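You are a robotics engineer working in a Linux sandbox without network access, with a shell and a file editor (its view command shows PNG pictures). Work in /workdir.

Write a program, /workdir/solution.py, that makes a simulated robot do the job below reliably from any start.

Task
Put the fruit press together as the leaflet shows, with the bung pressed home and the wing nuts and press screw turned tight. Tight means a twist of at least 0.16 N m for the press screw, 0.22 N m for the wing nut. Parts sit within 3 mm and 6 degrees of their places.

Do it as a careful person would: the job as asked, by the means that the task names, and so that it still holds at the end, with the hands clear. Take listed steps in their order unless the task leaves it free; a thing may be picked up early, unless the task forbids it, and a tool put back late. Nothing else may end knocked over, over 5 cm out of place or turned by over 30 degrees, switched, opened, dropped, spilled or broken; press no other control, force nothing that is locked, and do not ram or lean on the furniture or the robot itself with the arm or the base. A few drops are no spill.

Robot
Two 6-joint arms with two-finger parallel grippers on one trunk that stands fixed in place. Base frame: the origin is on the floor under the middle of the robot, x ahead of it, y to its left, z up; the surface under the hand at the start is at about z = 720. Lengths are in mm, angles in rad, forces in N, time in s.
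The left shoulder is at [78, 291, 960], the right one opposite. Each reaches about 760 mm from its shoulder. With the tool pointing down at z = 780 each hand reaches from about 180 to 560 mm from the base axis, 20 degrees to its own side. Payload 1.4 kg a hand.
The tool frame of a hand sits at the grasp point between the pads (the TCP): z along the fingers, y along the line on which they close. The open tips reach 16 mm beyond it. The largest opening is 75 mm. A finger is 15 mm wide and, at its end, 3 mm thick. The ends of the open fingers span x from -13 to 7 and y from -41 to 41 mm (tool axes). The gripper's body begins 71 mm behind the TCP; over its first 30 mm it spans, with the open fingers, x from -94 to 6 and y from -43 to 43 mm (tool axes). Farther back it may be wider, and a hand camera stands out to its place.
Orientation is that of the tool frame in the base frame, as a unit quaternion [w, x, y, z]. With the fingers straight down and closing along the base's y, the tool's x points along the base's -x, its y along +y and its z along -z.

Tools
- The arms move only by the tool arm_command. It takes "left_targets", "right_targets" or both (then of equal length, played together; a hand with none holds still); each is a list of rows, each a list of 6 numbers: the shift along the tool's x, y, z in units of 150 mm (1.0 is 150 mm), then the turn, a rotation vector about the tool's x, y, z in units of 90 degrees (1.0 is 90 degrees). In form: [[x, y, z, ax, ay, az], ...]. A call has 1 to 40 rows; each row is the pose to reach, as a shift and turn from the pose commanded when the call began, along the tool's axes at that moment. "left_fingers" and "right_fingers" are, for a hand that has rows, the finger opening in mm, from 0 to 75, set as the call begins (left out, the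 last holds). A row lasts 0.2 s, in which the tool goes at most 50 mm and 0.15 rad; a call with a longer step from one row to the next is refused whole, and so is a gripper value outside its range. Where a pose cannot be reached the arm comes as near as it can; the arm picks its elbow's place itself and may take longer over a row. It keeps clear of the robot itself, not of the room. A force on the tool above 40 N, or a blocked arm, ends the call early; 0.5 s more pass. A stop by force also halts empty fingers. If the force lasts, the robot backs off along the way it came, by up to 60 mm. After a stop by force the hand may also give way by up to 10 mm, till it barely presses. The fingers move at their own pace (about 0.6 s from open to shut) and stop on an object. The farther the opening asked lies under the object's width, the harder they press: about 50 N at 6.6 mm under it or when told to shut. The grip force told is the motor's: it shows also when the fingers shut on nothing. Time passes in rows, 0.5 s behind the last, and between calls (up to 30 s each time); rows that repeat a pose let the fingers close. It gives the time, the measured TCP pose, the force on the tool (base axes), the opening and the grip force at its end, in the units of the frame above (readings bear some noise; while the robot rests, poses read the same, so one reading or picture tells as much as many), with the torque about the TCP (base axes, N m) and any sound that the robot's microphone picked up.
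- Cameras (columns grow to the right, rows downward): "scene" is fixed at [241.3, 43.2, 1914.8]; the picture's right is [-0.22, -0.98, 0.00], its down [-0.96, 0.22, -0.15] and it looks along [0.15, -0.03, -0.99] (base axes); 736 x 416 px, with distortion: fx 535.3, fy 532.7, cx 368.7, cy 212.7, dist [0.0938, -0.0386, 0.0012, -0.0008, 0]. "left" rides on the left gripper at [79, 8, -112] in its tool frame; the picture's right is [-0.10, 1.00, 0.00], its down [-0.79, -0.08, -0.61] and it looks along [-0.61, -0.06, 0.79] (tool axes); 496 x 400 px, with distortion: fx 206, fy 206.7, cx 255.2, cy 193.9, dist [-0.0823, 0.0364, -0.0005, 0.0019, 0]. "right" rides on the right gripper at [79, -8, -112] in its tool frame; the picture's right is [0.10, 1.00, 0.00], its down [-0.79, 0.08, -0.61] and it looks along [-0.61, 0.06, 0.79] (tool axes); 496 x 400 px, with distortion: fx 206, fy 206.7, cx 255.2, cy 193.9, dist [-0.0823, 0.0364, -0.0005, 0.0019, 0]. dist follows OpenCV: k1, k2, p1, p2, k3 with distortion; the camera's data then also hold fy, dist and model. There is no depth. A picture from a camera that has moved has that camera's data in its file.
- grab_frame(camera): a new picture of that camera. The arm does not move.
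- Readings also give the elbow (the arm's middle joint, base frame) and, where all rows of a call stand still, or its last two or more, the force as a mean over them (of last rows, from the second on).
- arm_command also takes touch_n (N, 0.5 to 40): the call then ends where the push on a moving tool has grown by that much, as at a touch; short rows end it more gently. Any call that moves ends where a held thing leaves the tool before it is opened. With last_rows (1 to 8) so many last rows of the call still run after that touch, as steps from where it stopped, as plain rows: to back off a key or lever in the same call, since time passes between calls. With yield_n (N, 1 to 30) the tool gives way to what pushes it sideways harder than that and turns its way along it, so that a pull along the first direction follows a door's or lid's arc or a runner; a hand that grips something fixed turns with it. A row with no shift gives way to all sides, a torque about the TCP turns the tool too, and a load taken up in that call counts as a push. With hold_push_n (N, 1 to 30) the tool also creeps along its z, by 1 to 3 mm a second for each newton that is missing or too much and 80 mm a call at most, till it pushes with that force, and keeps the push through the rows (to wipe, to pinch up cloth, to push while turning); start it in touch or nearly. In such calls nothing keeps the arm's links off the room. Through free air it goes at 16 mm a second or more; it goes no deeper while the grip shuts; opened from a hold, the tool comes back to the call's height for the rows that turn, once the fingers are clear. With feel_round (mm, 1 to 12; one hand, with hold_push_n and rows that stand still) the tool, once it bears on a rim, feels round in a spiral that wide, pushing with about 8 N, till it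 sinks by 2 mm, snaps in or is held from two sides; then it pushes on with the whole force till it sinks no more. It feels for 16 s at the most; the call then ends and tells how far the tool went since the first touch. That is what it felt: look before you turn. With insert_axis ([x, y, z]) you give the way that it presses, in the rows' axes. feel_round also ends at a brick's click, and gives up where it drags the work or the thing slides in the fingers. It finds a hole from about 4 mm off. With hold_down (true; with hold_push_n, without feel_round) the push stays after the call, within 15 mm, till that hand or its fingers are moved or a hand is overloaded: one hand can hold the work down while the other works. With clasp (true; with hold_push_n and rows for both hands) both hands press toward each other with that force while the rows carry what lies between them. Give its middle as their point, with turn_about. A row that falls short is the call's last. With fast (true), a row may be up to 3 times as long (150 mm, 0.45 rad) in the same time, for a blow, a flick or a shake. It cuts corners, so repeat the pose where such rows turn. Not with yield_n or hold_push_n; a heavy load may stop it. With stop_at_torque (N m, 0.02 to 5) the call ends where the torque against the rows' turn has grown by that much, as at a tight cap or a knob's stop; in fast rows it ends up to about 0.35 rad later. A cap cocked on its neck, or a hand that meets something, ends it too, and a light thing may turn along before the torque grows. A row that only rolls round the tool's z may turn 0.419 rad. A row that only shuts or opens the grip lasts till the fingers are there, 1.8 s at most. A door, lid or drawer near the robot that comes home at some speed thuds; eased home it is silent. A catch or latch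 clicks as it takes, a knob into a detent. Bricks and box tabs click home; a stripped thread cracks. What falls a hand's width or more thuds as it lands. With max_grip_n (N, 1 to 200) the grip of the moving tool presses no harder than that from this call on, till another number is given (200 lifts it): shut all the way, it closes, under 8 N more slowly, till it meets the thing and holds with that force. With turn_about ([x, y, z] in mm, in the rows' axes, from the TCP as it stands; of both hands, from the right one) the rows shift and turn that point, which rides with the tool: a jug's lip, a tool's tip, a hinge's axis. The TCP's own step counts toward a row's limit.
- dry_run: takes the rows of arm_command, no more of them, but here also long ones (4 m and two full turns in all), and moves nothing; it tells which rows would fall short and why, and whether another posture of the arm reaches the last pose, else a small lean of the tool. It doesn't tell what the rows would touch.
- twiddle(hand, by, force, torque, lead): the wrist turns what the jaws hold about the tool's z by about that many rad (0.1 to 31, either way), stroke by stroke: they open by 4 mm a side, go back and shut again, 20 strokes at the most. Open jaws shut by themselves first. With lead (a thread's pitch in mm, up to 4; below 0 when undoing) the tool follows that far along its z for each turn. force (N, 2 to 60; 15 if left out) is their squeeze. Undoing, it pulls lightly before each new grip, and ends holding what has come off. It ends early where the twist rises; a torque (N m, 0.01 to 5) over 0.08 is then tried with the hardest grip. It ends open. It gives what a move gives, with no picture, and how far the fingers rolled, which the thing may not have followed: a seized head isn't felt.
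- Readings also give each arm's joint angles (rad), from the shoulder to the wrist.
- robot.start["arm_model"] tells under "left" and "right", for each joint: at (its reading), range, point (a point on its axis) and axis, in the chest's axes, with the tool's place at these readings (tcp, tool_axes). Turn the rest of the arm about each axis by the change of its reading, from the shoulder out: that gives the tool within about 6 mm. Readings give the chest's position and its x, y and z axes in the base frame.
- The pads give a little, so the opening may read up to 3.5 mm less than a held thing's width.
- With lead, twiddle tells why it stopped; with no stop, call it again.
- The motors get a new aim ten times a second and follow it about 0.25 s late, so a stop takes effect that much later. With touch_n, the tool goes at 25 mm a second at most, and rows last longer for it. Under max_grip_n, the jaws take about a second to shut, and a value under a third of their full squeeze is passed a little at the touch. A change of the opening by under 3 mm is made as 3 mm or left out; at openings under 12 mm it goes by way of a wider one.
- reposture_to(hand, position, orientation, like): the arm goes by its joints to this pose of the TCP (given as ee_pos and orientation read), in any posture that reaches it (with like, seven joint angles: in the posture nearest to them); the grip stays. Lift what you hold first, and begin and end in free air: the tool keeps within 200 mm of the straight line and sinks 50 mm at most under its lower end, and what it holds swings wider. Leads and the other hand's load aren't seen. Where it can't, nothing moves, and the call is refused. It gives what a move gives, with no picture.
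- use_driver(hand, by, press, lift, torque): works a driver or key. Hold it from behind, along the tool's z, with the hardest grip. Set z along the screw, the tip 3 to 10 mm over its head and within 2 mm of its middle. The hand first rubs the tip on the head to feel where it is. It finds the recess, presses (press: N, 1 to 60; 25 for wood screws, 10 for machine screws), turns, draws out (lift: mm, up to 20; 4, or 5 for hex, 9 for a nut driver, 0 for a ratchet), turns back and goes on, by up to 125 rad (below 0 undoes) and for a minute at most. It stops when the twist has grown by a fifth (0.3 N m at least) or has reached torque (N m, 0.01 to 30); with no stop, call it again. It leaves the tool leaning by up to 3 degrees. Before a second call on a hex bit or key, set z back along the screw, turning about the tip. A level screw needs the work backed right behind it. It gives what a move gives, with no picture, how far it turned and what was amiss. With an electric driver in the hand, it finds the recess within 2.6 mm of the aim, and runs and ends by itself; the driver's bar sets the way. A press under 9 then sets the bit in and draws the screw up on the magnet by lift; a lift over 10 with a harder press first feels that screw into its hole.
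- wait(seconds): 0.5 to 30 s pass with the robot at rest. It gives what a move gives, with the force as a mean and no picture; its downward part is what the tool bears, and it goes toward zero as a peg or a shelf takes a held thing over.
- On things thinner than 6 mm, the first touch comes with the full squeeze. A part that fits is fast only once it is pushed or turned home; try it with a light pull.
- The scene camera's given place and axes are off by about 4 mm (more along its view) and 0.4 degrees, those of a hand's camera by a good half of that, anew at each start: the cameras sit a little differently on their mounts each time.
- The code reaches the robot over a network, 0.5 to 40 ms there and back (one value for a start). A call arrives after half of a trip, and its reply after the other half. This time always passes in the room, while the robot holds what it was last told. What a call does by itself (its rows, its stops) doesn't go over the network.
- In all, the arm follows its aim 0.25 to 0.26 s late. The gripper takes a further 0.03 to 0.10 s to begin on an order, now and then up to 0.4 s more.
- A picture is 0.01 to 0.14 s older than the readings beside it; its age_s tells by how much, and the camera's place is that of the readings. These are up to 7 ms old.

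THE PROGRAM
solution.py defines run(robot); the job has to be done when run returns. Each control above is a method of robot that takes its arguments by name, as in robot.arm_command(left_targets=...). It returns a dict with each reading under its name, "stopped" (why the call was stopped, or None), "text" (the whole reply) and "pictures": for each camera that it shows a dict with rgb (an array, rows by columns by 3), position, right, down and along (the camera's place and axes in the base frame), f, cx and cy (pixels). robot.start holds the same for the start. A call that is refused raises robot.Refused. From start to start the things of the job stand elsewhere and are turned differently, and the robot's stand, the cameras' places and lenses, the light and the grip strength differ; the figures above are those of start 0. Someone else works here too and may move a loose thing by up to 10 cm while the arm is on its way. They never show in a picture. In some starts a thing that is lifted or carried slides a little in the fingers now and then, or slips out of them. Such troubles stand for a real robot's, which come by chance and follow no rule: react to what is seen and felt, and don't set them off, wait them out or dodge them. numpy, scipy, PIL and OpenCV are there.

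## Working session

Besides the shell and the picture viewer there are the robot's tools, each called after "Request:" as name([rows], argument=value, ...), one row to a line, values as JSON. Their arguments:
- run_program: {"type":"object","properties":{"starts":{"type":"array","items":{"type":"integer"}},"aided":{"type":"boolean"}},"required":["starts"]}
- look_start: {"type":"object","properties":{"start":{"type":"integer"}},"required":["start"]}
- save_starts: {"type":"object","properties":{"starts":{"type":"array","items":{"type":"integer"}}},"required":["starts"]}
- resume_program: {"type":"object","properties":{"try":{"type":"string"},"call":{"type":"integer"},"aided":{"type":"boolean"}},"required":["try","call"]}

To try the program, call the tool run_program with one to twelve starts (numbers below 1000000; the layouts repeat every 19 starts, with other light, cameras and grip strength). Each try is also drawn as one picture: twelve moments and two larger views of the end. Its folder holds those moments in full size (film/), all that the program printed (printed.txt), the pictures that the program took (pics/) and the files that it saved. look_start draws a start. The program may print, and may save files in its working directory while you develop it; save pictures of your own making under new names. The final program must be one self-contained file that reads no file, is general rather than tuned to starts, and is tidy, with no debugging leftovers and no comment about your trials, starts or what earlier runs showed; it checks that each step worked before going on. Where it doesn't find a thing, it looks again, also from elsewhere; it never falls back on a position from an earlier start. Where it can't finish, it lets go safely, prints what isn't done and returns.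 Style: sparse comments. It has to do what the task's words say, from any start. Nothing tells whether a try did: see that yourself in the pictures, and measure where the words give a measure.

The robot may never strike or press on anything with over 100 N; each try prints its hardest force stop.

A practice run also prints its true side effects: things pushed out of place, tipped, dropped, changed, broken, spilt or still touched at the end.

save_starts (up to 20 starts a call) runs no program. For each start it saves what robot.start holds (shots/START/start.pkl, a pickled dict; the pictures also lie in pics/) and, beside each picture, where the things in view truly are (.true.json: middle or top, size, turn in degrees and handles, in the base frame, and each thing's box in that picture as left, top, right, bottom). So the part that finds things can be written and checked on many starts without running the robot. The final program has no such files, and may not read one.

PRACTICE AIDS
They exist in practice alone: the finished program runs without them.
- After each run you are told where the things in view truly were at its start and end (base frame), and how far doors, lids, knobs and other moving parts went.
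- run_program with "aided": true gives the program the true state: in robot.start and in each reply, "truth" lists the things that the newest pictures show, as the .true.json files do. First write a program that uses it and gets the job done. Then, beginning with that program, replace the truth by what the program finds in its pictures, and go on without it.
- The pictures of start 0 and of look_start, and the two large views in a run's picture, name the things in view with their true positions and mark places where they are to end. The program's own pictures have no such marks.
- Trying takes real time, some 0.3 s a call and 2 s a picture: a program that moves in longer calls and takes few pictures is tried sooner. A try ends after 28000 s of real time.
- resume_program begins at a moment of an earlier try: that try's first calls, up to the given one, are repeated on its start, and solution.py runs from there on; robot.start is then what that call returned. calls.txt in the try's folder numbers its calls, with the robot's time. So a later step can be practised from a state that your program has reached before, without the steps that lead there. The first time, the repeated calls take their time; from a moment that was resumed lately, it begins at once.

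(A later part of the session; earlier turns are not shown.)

```bash
cd /workdir; cat src/h_carry.py
```

```text
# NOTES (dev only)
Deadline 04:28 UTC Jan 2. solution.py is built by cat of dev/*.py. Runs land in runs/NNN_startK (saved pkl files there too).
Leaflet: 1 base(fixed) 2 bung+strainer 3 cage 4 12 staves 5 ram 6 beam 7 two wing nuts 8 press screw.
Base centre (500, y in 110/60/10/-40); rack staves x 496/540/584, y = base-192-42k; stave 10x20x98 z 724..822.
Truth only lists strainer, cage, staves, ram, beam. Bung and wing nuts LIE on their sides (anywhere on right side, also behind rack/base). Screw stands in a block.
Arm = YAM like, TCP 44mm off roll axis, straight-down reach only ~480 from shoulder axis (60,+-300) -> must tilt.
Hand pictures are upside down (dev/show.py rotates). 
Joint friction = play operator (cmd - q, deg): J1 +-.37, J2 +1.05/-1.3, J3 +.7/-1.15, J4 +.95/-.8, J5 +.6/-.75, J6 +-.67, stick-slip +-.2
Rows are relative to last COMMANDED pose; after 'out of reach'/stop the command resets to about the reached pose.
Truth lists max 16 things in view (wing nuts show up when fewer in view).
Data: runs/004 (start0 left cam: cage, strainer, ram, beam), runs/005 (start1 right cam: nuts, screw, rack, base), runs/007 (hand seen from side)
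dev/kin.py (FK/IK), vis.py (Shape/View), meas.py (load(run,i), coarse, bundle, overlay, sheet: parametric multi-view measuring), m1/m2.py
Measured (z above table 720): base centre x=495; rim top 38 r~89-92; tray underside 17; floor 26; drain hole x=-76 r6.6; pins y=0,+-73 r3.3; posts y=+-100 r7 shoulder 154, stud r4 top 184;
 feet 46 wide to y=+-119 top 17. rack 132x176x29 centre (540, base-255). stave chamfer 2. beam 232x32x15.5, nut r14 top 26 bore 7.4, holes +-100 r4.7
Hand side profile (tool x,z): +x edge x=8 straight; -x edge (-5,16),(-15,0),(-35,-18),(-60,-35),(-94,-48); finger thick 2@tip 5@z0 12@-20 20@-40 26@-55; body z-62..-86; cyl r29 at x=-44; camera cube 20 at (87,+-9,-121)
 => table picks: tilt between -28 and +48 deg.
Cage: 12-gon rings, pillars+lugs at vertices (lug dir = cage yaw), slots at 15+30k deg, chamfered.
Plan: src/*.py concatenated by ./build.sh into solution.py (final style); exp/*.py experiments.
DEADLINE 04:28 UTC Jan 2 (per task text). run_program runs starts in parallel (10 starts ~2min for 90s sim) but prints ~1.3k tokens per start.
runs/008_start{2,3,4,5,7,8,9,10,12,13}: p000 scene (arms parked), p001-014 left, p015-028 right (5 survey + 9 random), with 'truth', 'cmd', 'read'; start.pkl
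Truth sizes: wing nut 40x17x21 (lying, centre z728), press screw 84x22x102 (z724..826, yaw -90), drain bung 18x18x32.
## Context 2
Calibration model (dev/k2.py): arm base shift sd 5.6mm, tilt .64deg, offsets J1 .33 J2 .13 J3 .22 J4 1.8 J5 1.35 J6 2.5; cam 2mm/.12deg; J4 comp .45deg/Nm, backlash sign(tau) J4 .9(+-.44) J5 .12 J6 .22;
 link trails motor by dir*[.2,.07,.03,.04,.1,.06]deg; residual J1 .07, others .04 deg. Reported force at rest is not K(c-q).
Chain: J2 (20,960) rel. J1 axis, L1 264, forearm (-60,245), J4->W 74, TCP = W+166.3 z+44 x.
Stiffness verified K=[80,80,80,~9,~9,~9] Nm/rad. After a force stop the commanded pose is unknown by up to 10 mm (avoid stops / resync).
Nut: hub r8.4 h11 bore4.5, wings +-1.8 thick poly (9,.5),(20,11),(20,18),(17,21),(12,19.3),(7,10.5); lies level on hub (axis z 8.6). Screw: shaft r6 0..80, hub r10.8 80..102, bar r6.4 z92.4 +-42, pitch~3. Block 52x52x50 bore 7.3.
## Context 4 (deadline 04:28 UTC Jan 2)


# ---------------------------------------------------------------- taking and putting

HOVER, SHUT = 8.0, 1.5
TIP = np.array([2.5, 0, 11.0])


class Carrier(Hands):
    def spot(self, arm, thing):
        """Looks at a thing that is to be taken, and at its neighbours."""
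        room, root = self.room, thing.holder or thing
        view = self.look(arm, root)
        hidden = room.hidden(view.eye, carry(thing.pose, thing.part.spots), self.planner.obstacles(thing))
        whole = not thing.part.small or view.inside(view.project(thing.corners), 12).all() and hidden.mean() < 0.5
        if thing.holder:
            room.adjust([view], {thing: spread(0.7, 0.7, 0.5, 1.5, 1.5, 2)}, reaches=(2, 1.5))
        elif whole and thing.part.small and len(thing.part.rests) > 1:
            room.reconsider(view, thing, 0.25)
        elif whole and thing.part.alike:
            room.refine([view], thing)
        fit, count = room.agreement([view], thing)
        dbg("  spot", thing, fit, count, room.tint([view], thing))
        dbg_view(room, view)
        place = thing.middle
        for other in room.known():
            if other.holder is None and other not in (self.base, self.leaflet):
                if np.linalg.norm(other.middle - place) < 130 + other.part.size and room.absent(view, other):
                    dbg("  absent", other)
                    other.lose()
        if thing.found and count > 20 and fit < 0.25:
            thing.lose()
        if self.lost():
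            raise Failed(f"the {self.lost()[0].part.name} is not where it was")

    def clear_above(self, thing, tool, gap):
        """By how much the tool must rise to have its fingers just above the thing."""
        return float(np.clip(thing.corners[:, 2].max() + 10 - carry(tool, fingertips(gap))[:, 2].min(), 10, 45))

    def grip(self, arm, thing, grasp, width, pinch=False):
        """Goes down on the thing and shuts the fingers; a pinch is gentle, and of any width."""
        rise, opening = Stop(thing.pose).rise, width + (PINCH_SPARE if pinch else SPARE)
        self.trying = arm, thing.pose @ grasp
        self.travel(arm, arm.solve(shift(z=rise) @ thing.pose @ grasp), opening)
        close = self.clear_above(thing, thing.pose @ grasp, opening)
        for height in (close, 0):
            planned = thing.pose @ grasp
            self.spot(arm, thing)
            goal = thing.pose @ grasp
            cramped = self.planner.crowd_cost(arm, goal[None], np.array([opening]), Stop(thing.pose), [thing], -1.0)
            if cramped[0] >= NO_WAY or np.abs(displacement(planned, goal) * np.repeat([1, 40], 3)).max() > 10:
                self.trying = None
                raise Failed(f"the {thing.part.name} lies otherwise")
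            if not height:
                arm.settle(shift(z=close) @ goal, 1.2, TIP)
            arm.line(shift(z=height) @ goal, 20 if height else 8, free=bool(height))
        arm.settle(goal, 1.0, TIP, 2, free=False)
        dbg("  at grasp", arm.miss(goal))
        low = carry(goal, fingertips(opening))[:, 2].min() - thing.corners[:, 2].min()
        if thing.part.slim and low < 5:
            arm.follow(arm.solve(pose(p=np.outer([0.5, 1], -(low + 2) * UP)) @ goal), (TIP, -1.0 * UP), False)
            dbg("  on table", arm.miss(goal), low)
            arm.fingers(0, max_grip_n=12 if pinch else 200)
        error = offset(inv(arm.pose) @ goal) * [1, 0, 1, 0, 1, 0]
        arm.relax(0, max_grip_n=12 if pinch else 200)
        dbg("  gap", arm.gap, width, arm.miss(goal))
        if arm.gap < SHUT or not pinch and not -5 < arm.gap - width < 2.5:
            arm.fingers(opening)
            raise Failed(f"the {thing.part.name} was missed")
        thing.hand_to(arm, nudge(error) @ inv(grasp))
        arm.cargo, arm.held_gap, arm.held_at, arm.held_as, arm.mishaps = thing, arm.gap, arm.pose, thing.local, 0

    def take(self, arm, thing, grasp, width, pinch=False):
        aside, rise = self.planner.way_out(thing), Stop(thing.pose).rise
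        self.grip(arm, thing, grasp, width, pinch)
        if aside.any():
            dbg("  aside", aside)
            arm.line(pose(p=aside) @ arm.pose, 8, free=False)
        arm.line(shift(z=rise) @ arm.pose, 15, free=False)

    def make_way(self, thing, plan):
        """Sets aside a loose part without which the plan can be made. Tells whether there was one."""
        places = {other: other.local for other in self.room.known()
                  if other.holder is None and other.part.holds and other is not thing and other not in self.waiting}
        for other in places:
            other.local = None
        best = plan()
        for other in sorted(places, key=lambda other: -other.part.size) if best else []:
            other.local = places[other]
            still = plan()
            best, other.local = still or best, other.local if still else None
        blockers = [other for other in places if other.local is None] if best else []
        for other in places:
            other.local = places[other]
        if blockers:
            dbg("MAKE WAY", blockers[0])
            self.waiting.append(thing)
            keep_off = [thing.middle, best[-1].where[:3, 3], self.base.middle]
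            self.place(blockers[0], self.planner.set_downs(blockers[0], keep_off))
            self.waiting.pop()
        return bool(blockers)

    def rake(self, thing):
        """Pushes a thing along the table with a stave. It has to be looked for afterwards."""
        staves = sorted((stave for stave in self.staves if stave.holder is self.rack),
                        key=lambda stave: np.linalg.norm(stave.middle - self.base.middle))
        for stave, (start, way) in ((stave, rake) for stave in staves[:4] for rake in self.planner.rakes(thing, stave)[:8]):
            stop, pocket = Stop(inv(self.base.pose) @ start, self.base, 36), Stop(stave.local, self.rack, 25)
            taste = functools.partial(self.planner.way_cost, stop, way)
            if self.planner.plan(stave, [stop], (), taste):
                break
        else:
            thing.lose()
            raise Failed(f"no way to take the {thing.part.name}")
        dbg("RAKE", start, way)
        arm, stop, goal = self.bring(stave, [stop], (), taste)
        self.lower(arm, goal, stop.entry)
        arm.line(pose(p=way) @ goal, 5, free=False)
        dbg("  raked", arm.miss(pose(p=way) @ goal, arm.foot))
        arm.line(pose(p=stop.rise * UP - 8 * unit(way)) @ arm.pose, 12, free=False)
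        thing.put(pose(p=way) @ thing.pose)
        thing.lose()
        self.place(stave, [pocket])

    def shove(self, thing):
        """Takes a thing that can't be taken properly by any hold to a better place."""
        slim, planner = thing.part.slim, self.planner
        stops = planner.set_downs(thing) if slim else planner.roomier(thing)
        plan = planner.plan(thing, stops, rough=True)
        if plan:
            _, arm, grasp, width, stop = plan
            (self.take if slim else self.grip)(arm, thing, grasp, width, pinch=slim)
            self.put_down(arm, stop, slim)
        elif not self.make_way(thing, lambda: planner.plan(thing, stops, rough=True)):
            self.rake(thing)
        self.find()

    def put_down(self, arm, stop, lifted=True):
        """Sets down what the hand holds, however it sits in the fingers. It has to be looked for afterwards."""
        thing, goal = arm.cargo, stop.where @ inv(arm.cargo.local)
        if lifted:
            self.travel(arm, arm.solve(shift(z=stop.rise) @ goal))
        arm.line(goal, 10, free=False)
        self.release(arm, stop)
        thing.lose()

    def put_aside(self, arm):
        """Sets down what the hand holds, in the open if it can, else where it was taken."""
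        thing = arm.cargo
        taken = arm.held_at @ thing.local
        plan = self.planner.plan(thing, [Stop(place) for place in self.planner.free_places(thing, taken)])
        self.put_down(arm, plan[-1] if plan else Stop(taken))

    def inspect(self, arm, view, knocked):
        """Fits the held thing to the view. It may have slid down in the fingers, or also have swung or turned there."""
        room, thing, best = self.room, arm.cargo, (-1, None)
        down, before = unit(-arm.pose[2, :3] * [1, 0, 1]), thing.local
        drops = pose(p=np.outer(np.arange(14), down))
        guesses = [(drops @ thing.local, 2.5, 0.8), (drops @ arm.held_as, 2.5, 0.8)]
        if knocked or thing.part.rocks:
            drop, swing = grid(np.arange(-3, 14), span(30, 1.5)).T
            guesses.append((pose(ry(swing), np.outer(drop, down)) @ arm.held_as, 0, 3.8))
        if thing.part.skews:
            drop, skew, x, y = grid(np.arange(0, 8, 1.5), span(5, 0.5), span(3, 1), span(1.5, 0.75)).T
            moves = pose(turn(np.outer(np.radians(skew), down)), np.outer(drop, down) + np.c_[x, y, 0 * x])
            guesses.append((moves @ arm.held_as, 0, 0.8))
        for places, head_start, ay in guesses:
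            thing.local = places[0] if head_start else before
            room.choose([view], thing, arm.pose @ places, 1.0, head_start)
            room.adjust([view], {thing: spread_about(arm.pose, thing.pose, x=1.2, y=1, z=1.2, ax=1, ay=ay, az=1)})
            fit, count = room.agreement([view], thing)
            dbg("    guess", offset(thing.local @ inv(arm.held_as)) * np.repeat([1, 57.3], 3), fit, count)
            if fit > 1.15 * best[0] + 3 / (count + 1):
                best = fit, thing.local
        thing.local = best[1]
        dbg("  in hand", offset(thing.local @ inv(before)) * np.repeat([1, 57.3], 3), best[0], fit, count)
        dbg_view(room, view)

    def sight(self, arm, stop, knocked=False):
        """Looks at the held thing and its place together; gives the tool's pose that puts it there."""
        self.inspect(arm, self.look(arm, stop.on), knocked or arm.mishaps > 0)
        goal = stop.where @ inv(arm.cargo.local)
        cramped = self.planner.crowd_cost(arm, goal[None], np.array([arm.gap]), stop, [arm.cargo], -4.0)[0]
        if cramped >= NO_WAY or arm.margin(arm.solve(shift(z=stop.entry + HOVER) @ goal)) < 0:
            raise Failed(f"the {arm.cargo.part.name} can't be put there as it is held")
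        return goal

    def approach(self, arm, stop):
        """Brings the held thing to just above the place where it enters."""
        top, above = shift(z=stop.rise) @ stop.where @ inv(arm.cargo.local), shift(z=stop.entry + HOVER)
        self.trying = arm, stop.where @ inv(arm.cargo.local)
        self.travel(arm, arm.solve(top if stop.peek is None else pose(p=stop.peek) @ top))
        goal = self.sight(arm, stop)
        if stop.peek is not None or np.linalg.norm(displacement(top, goal)[3:]) > 0.15:
            arm.line(shift(z=stop.rise) @ goal, 12)
        arm.line(above @ goal, 12)
        for _ in range(3 if stop.on else 0):
            goal = self.sight(arm, stop)
            if arm.miss(above @ goal, arm.foot)[2] > HOVER - 2:
                arm.line(shift(z=HOVER + 4) @ arm.pose, 8, free=False)
            dbg("  off", arm.miss(above @ goal, arm.foot))
            near = np.linalg.norm(arm.miss(goal, arm.foot)[:2]) < 4
            arm.settle(above @ goal, 0.7, arm.foot)
            if near:
                break
        dbg("  settled", arm.miss(above @ goal, arm.foot))
        return goal

    def wiggle(self, arm, goal, radius, push=2.0, stretch=1.0):
        """Takes the foot of the held thing round a circle, or an oval along the line of sight, bearing down lightly."""
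        circle = at_height(ngon(radius, 8) * [1, stretch], 0) @ rz(heading(goal[:3, 1])).T
        arm.follow(arm.solve(pose(p=np.r_[circle, 0.6 * circle, [[0, 0, 0]]]) @ goal), (arm.foot, -push * UP), False)

    def lower(self, arm, goal, entry):
        """Lowers the held thing into its place, feeling round where it catches, or at least till it can be let go."""
        radii, drift = [1.2, 2, 2, 3, 3, 4, 2.5, 1.5], np.zeros(3)
        left = -arm.miss(goal, arm.foot)[2]
        if not entry:
            arm.line(goal, 5, free=False)
            return arm.follow(arm.solve(pose(p=np.outer([-2, -4, -6], UP)) @ goal), (arm.foot, -0.5 * UP), False, 2)
        while left > 2.5:
            if np.linalg.norm(arm.miss(goal, arm.foot)[:2]) > 9:
                raise Failed(f"the {arm.cargo.part.name} went astray")
            height = max(left - (HOVER + 10 if left > entry else 20), -2)
            arm.line(pose(p=drift + height * UP) @ goal, 5 if left > entry else 8, free=False)
            left = -arm.miss(goal, arm.foot)[2]
            dbg("  lower", height, arm.miss(goal, arm.foot), arm.force)
            caught = left
            while left > max(height, 0) + 3.2 and left > caught - 4:
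                slid = max(carry(arm.pose, arm.held_as[:3, 3])[2] - arm.cargo.pose[2, 3], 0)
                deep = left + slid < entry - max(8, entry / 6)
                if not radii and deep and np.linalg.norm(arm.miss(goal, arm.foot)[:2]) < 5.5:
                    return
                if not radii:
                    raise Failed(f"the {arm.cargo.part.name} doesn't go in")
                radius, on_rim = radii.pop(0), left > entry - 4
                if on_rim:
                    drift[:2] = np.clip(drift + 0.6 * arm.miss(goal, arm.foot), -6, 6)[:2]
                centre = pose(p=drift + max(left - 4, -2) * UP) @ goal
                self.wiggle(arm, centre, radius, stretch=1.8 if on_rim and radius > 2 else 1)
                left = -arm.miss(goal, arm.foot)[2]
                dbg("  wiggle", arm.miss(goal, arm.foot), arm.force)
            if height < 0 and left < 3.2:
                return
            drift[:] = 0

    def back_out(self, arm, thing):
        """Draws the open fingers out from under the thing, if they are there."""
        hand, back = arm.balls(arm.q, arm.gap)[:-13], -unit(arm.pose[:3, 2] * [1, 1, 0])
        lifts = np.outer(np.arange(0, 40, 3), [0, 0, 1, 0])[:, None]
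        for distance in range(0, 60, 3):
            room = self.room.clearance(hand + lifts + np.r_[distance * back, 0], [thing], floor=False).min()
            if room > (7 if distance else -2.5):
                break
        if distance:
            dbg("  back out", distance)
            arm.line(pose(p=distance * back) @ arm.pose, 6, free=False)

    def release(self, arm, stop, sure=False):
        """Lets go and, unless sure of it, looks whether the thing sits in its seat."""
        thing = arm.cargo
        arm.relax()
        arm.cargo, aside = None, (thing.pose - stop.where)[:3, 3] * [1, 1, 0] * (stop.on is None)
        thing.put(pose(p=aside) @ (stop.where if stop.lands is None else stop.lands), stop.on)
        arm.fingers(arm.gap + stop.spare + 1.5)
        self.back_out(arm, thing)
        top = shift(z=stop.rise) @ arm.pose
        arm.line(shift(z=self.clear_above(thing, arm.pose, arm.gap) + 8) @ arm.pose, 8, free=False)
        if stop.on and not sure:
            self.check(self.look(arm, stop.on), thing, stop.entry)
        arm.line(top, 20, free=False)

    def empty_hands(self, keep=None):
        """Puts back what the hands hold, but for the thing to keep."""
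        for arm in self.arms:
            if arm.cargo not in (None, keep):
                self.put_aside(arm)
                self.find()

    def bring(self, thing, goals, middles=(), taste=None):
        """Carries the thing to just above one of the goals, if need be putting it down to take it anew."""
        self.empty_hands(thing)
        for _ in range(7):
            self.need(thing)
            plan = self.planner.plan(thing, goals, middles, taste)
            if plan is None:
                if thing.holder in self.arms:
                    self.empty_hands()
                elif not self.make_way(thing, lambda: self.planner.plan(thing, goals, middles, taste)):
                    self.shove(thing)
                continue
            _, arm, grasp, width, stop = plan
            if arm.cargo is None:
                self.take(arm, thing, grasp, width)
            goal = self.approach(arm, stop)
            if stop in goals:
                return arm, stop, goal
            self.lower(arm, goal, stop.entry)
            self.release(arm, stop)
        raise Failed(f"the {thing.part.name} can't be taken the right way")

    def place(self, thing, goals, middles=(), taste=None):
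        if any(goal.holds(thing) for goal in goals):
            return
        arm, stop, goal = self.bring(thing, goals, middles, taste)
        self.lower(arm, goal, stop.entry)
        self.release(arm, stop)

    def check(self, view, thing, entry):
        """Makes sure that a thing sits in its place, and not above or beside it."""
        room, seat, results = self.room, thing.pose, []
        for shifts in ([[0, 0, 0]], np.outer(np.arange(5, entry + 12, 1.5), UP)):
            room.choose([view], thing, pose(p=shifts) @ seat, 1.0)
            room.adjust([view], {thing: spread(0.7, 0.7, 1.5, 1.5, 1.5, 1)})
            fit, count = room.agreement([view], *room.family(thing.holder))
            results.append((*room.agreement([view], thing), fit * (count + 3), room.evidence(view, thing), thing.pose))
            dbg("PLACED", thing, offset(inv(seat) @ thing.pose) * np.repeat([1, 57.3], 3), *room.agreement([view], thing))
            thing.put(seat, thing.holder)
        dbg_view(room, view)
        (fit, count, hits, *seated), (high_fit, _, high_hits, *raised) = results
        dbg("  hits", hits, high_hits)
        evidence, where = raised if high_fit > 1.15 * fit + 3 / (count + 1) and high_hits > hits + 1 else seated
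        if evidence < (0.6 if thing.part.broad and count > 70 else 0.4):
            thing.lose()
            raise Failed(f"the {thing.part.name} is not in its place")
        if where[2, 3] > seat[2, 3] + 4:
            thing.put(where, thing.holder)
            raise Failed(f"the {thing.part.name} is not seated")

    def withdraw(self):
        """After a mishap: takes the hands straight up, and puts down what is badly held."""
        for arm in self.arms:
            low = carry(arm.pose, fingertips(arm.gap))[:, 2].min()
            if arm.cargo and arm.gap < SHUT:
                arm.cargo.lose()
                arm.cargo = None
            if not arm.cargo and arm.gap > SHUT and arm.squeeze > 5:
                arm.relax(arm.gap + 12)
            if arm.cargo:
                low = min(low, arm.cargo.corners[:, 2].min())
            if low < ABOVE_ALL - 10:
                arm.line(shift(z=ABOVE_ALL - low) @ arm.pose, 15, free=False)
            arm.mishaps += 1
            if arm.cargo and (abs(arm.gap - arm.held_gap) > 4 or arm.mishaps > 3):
                self.put_aside(arm)

    def attempt(self, step, *details):
        """Does a step; after a mishap, again and by preference in another way."""
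        self.planner.shunned = []
        for tries_left in range(19, -1, -1):
            try:
                self.trying, self.waiting = None, []
                self.withdraw()
                self.find()
                return step(*details)
            except Exception as why:
                dbg("FAILED", why, "" if isinstance(why, Failed) else "CRASH " + __import__("traceback").format_exc())
                self.planner.shunned += [self.trying] if self.trying else []
                for thing in self.room.things:
                    thing.sought = False
                if not tries_left:
                    raise
```

```bash
cd /workdir && for d in runs/071_start75 runs/072_start80 runs/072_start81 runs/072_start82 runs/072_start85; do echo "== $d"; grep -n -B3 reposture $d/calls.txt | cut -c1-220; done; ls runs/071_start75; cat runs/071_start75/printed.txt
```

```text
== runs/071_start75
702-702 1168.5 s arm_command
703-703 1170.8 s arm_command
704-704 1171.8 s wait
705:705 1172.6 s reposture_to
706-706 1173.6 s wait
707:707 1174.3 s reposture_to
--
725-725 1209.3 s arm_command
726-726 1210.9 s arm_command
727-727 1211.9 s wait
728:728 1212.6 s reposture_to
729-729 1213.7 s wait
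730:730 1214.4 s reposture_to
== runs/072_start80
32-32 74.9 s arm_command
33-33 76.8 s arm_command
34-34 77.8 s wait
35:35 78.5 s reposture_to
36-36 79.6 s wait
37:37 80.3 s reposture_to
--
105-105 198.1 s arm_command
106-106 200.6 s arm_command
107-107 201.6 s wait
108:108 202.3 s reposture_to
109-109 203.4 s wait
110:110 204.1 s reposture_to
== runs/072_start81
598-598 1015.5 s arm_command
599-599 1016.8 s arm_command
600-600 1017.9 s wait
601:601 1018.6 s reposture_to
602-602 1019.6 s wait
603:603 1020.4 s reposture_to
--
605-605 1028.8 s arm_command
606-606 1030.3 s arm_command
607-607 1031.3 s wait
608:608 1032.1 s reposture_to
609-609 1033.1 s wait
610:610 1033.8 s reposture_to
== runs/072_start82
112-112 219.0 s arm_command
113-113 221.1 s arm_command
114-114 222.1 s wait
115:115 222.8 s reposture_to
116-116 223.9 s wait
117:117 224.6 s reposture_to
== runs/072_start85
574-574 930.8 s arm_command
575-575 935.5 s arm_command
576-576 936.5 s wait
577:577 937.2 s reposture_to
578-578 938.2 s wait
579:579 938.9 s reposture_to
--
594-594 965.1 s arm_command
595-595 966.9 s arm_command
596-596 967.9 s wait
597:597 968.6 s reposture_to
598-598 969.6 s wait
599:599 970.3 s reposture_to
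--
641-641 1039.7 s arm_command
642-642 1040.9 s arm_command
643-643 1041.9 s wait
644:644 1042.6 s reposture_to
645-645 1043.6 s wait
646:646 1044.3 s reposture_to
calls.txt
film
film.png
pics
printed.txt
solution.py
The press is put together.
```

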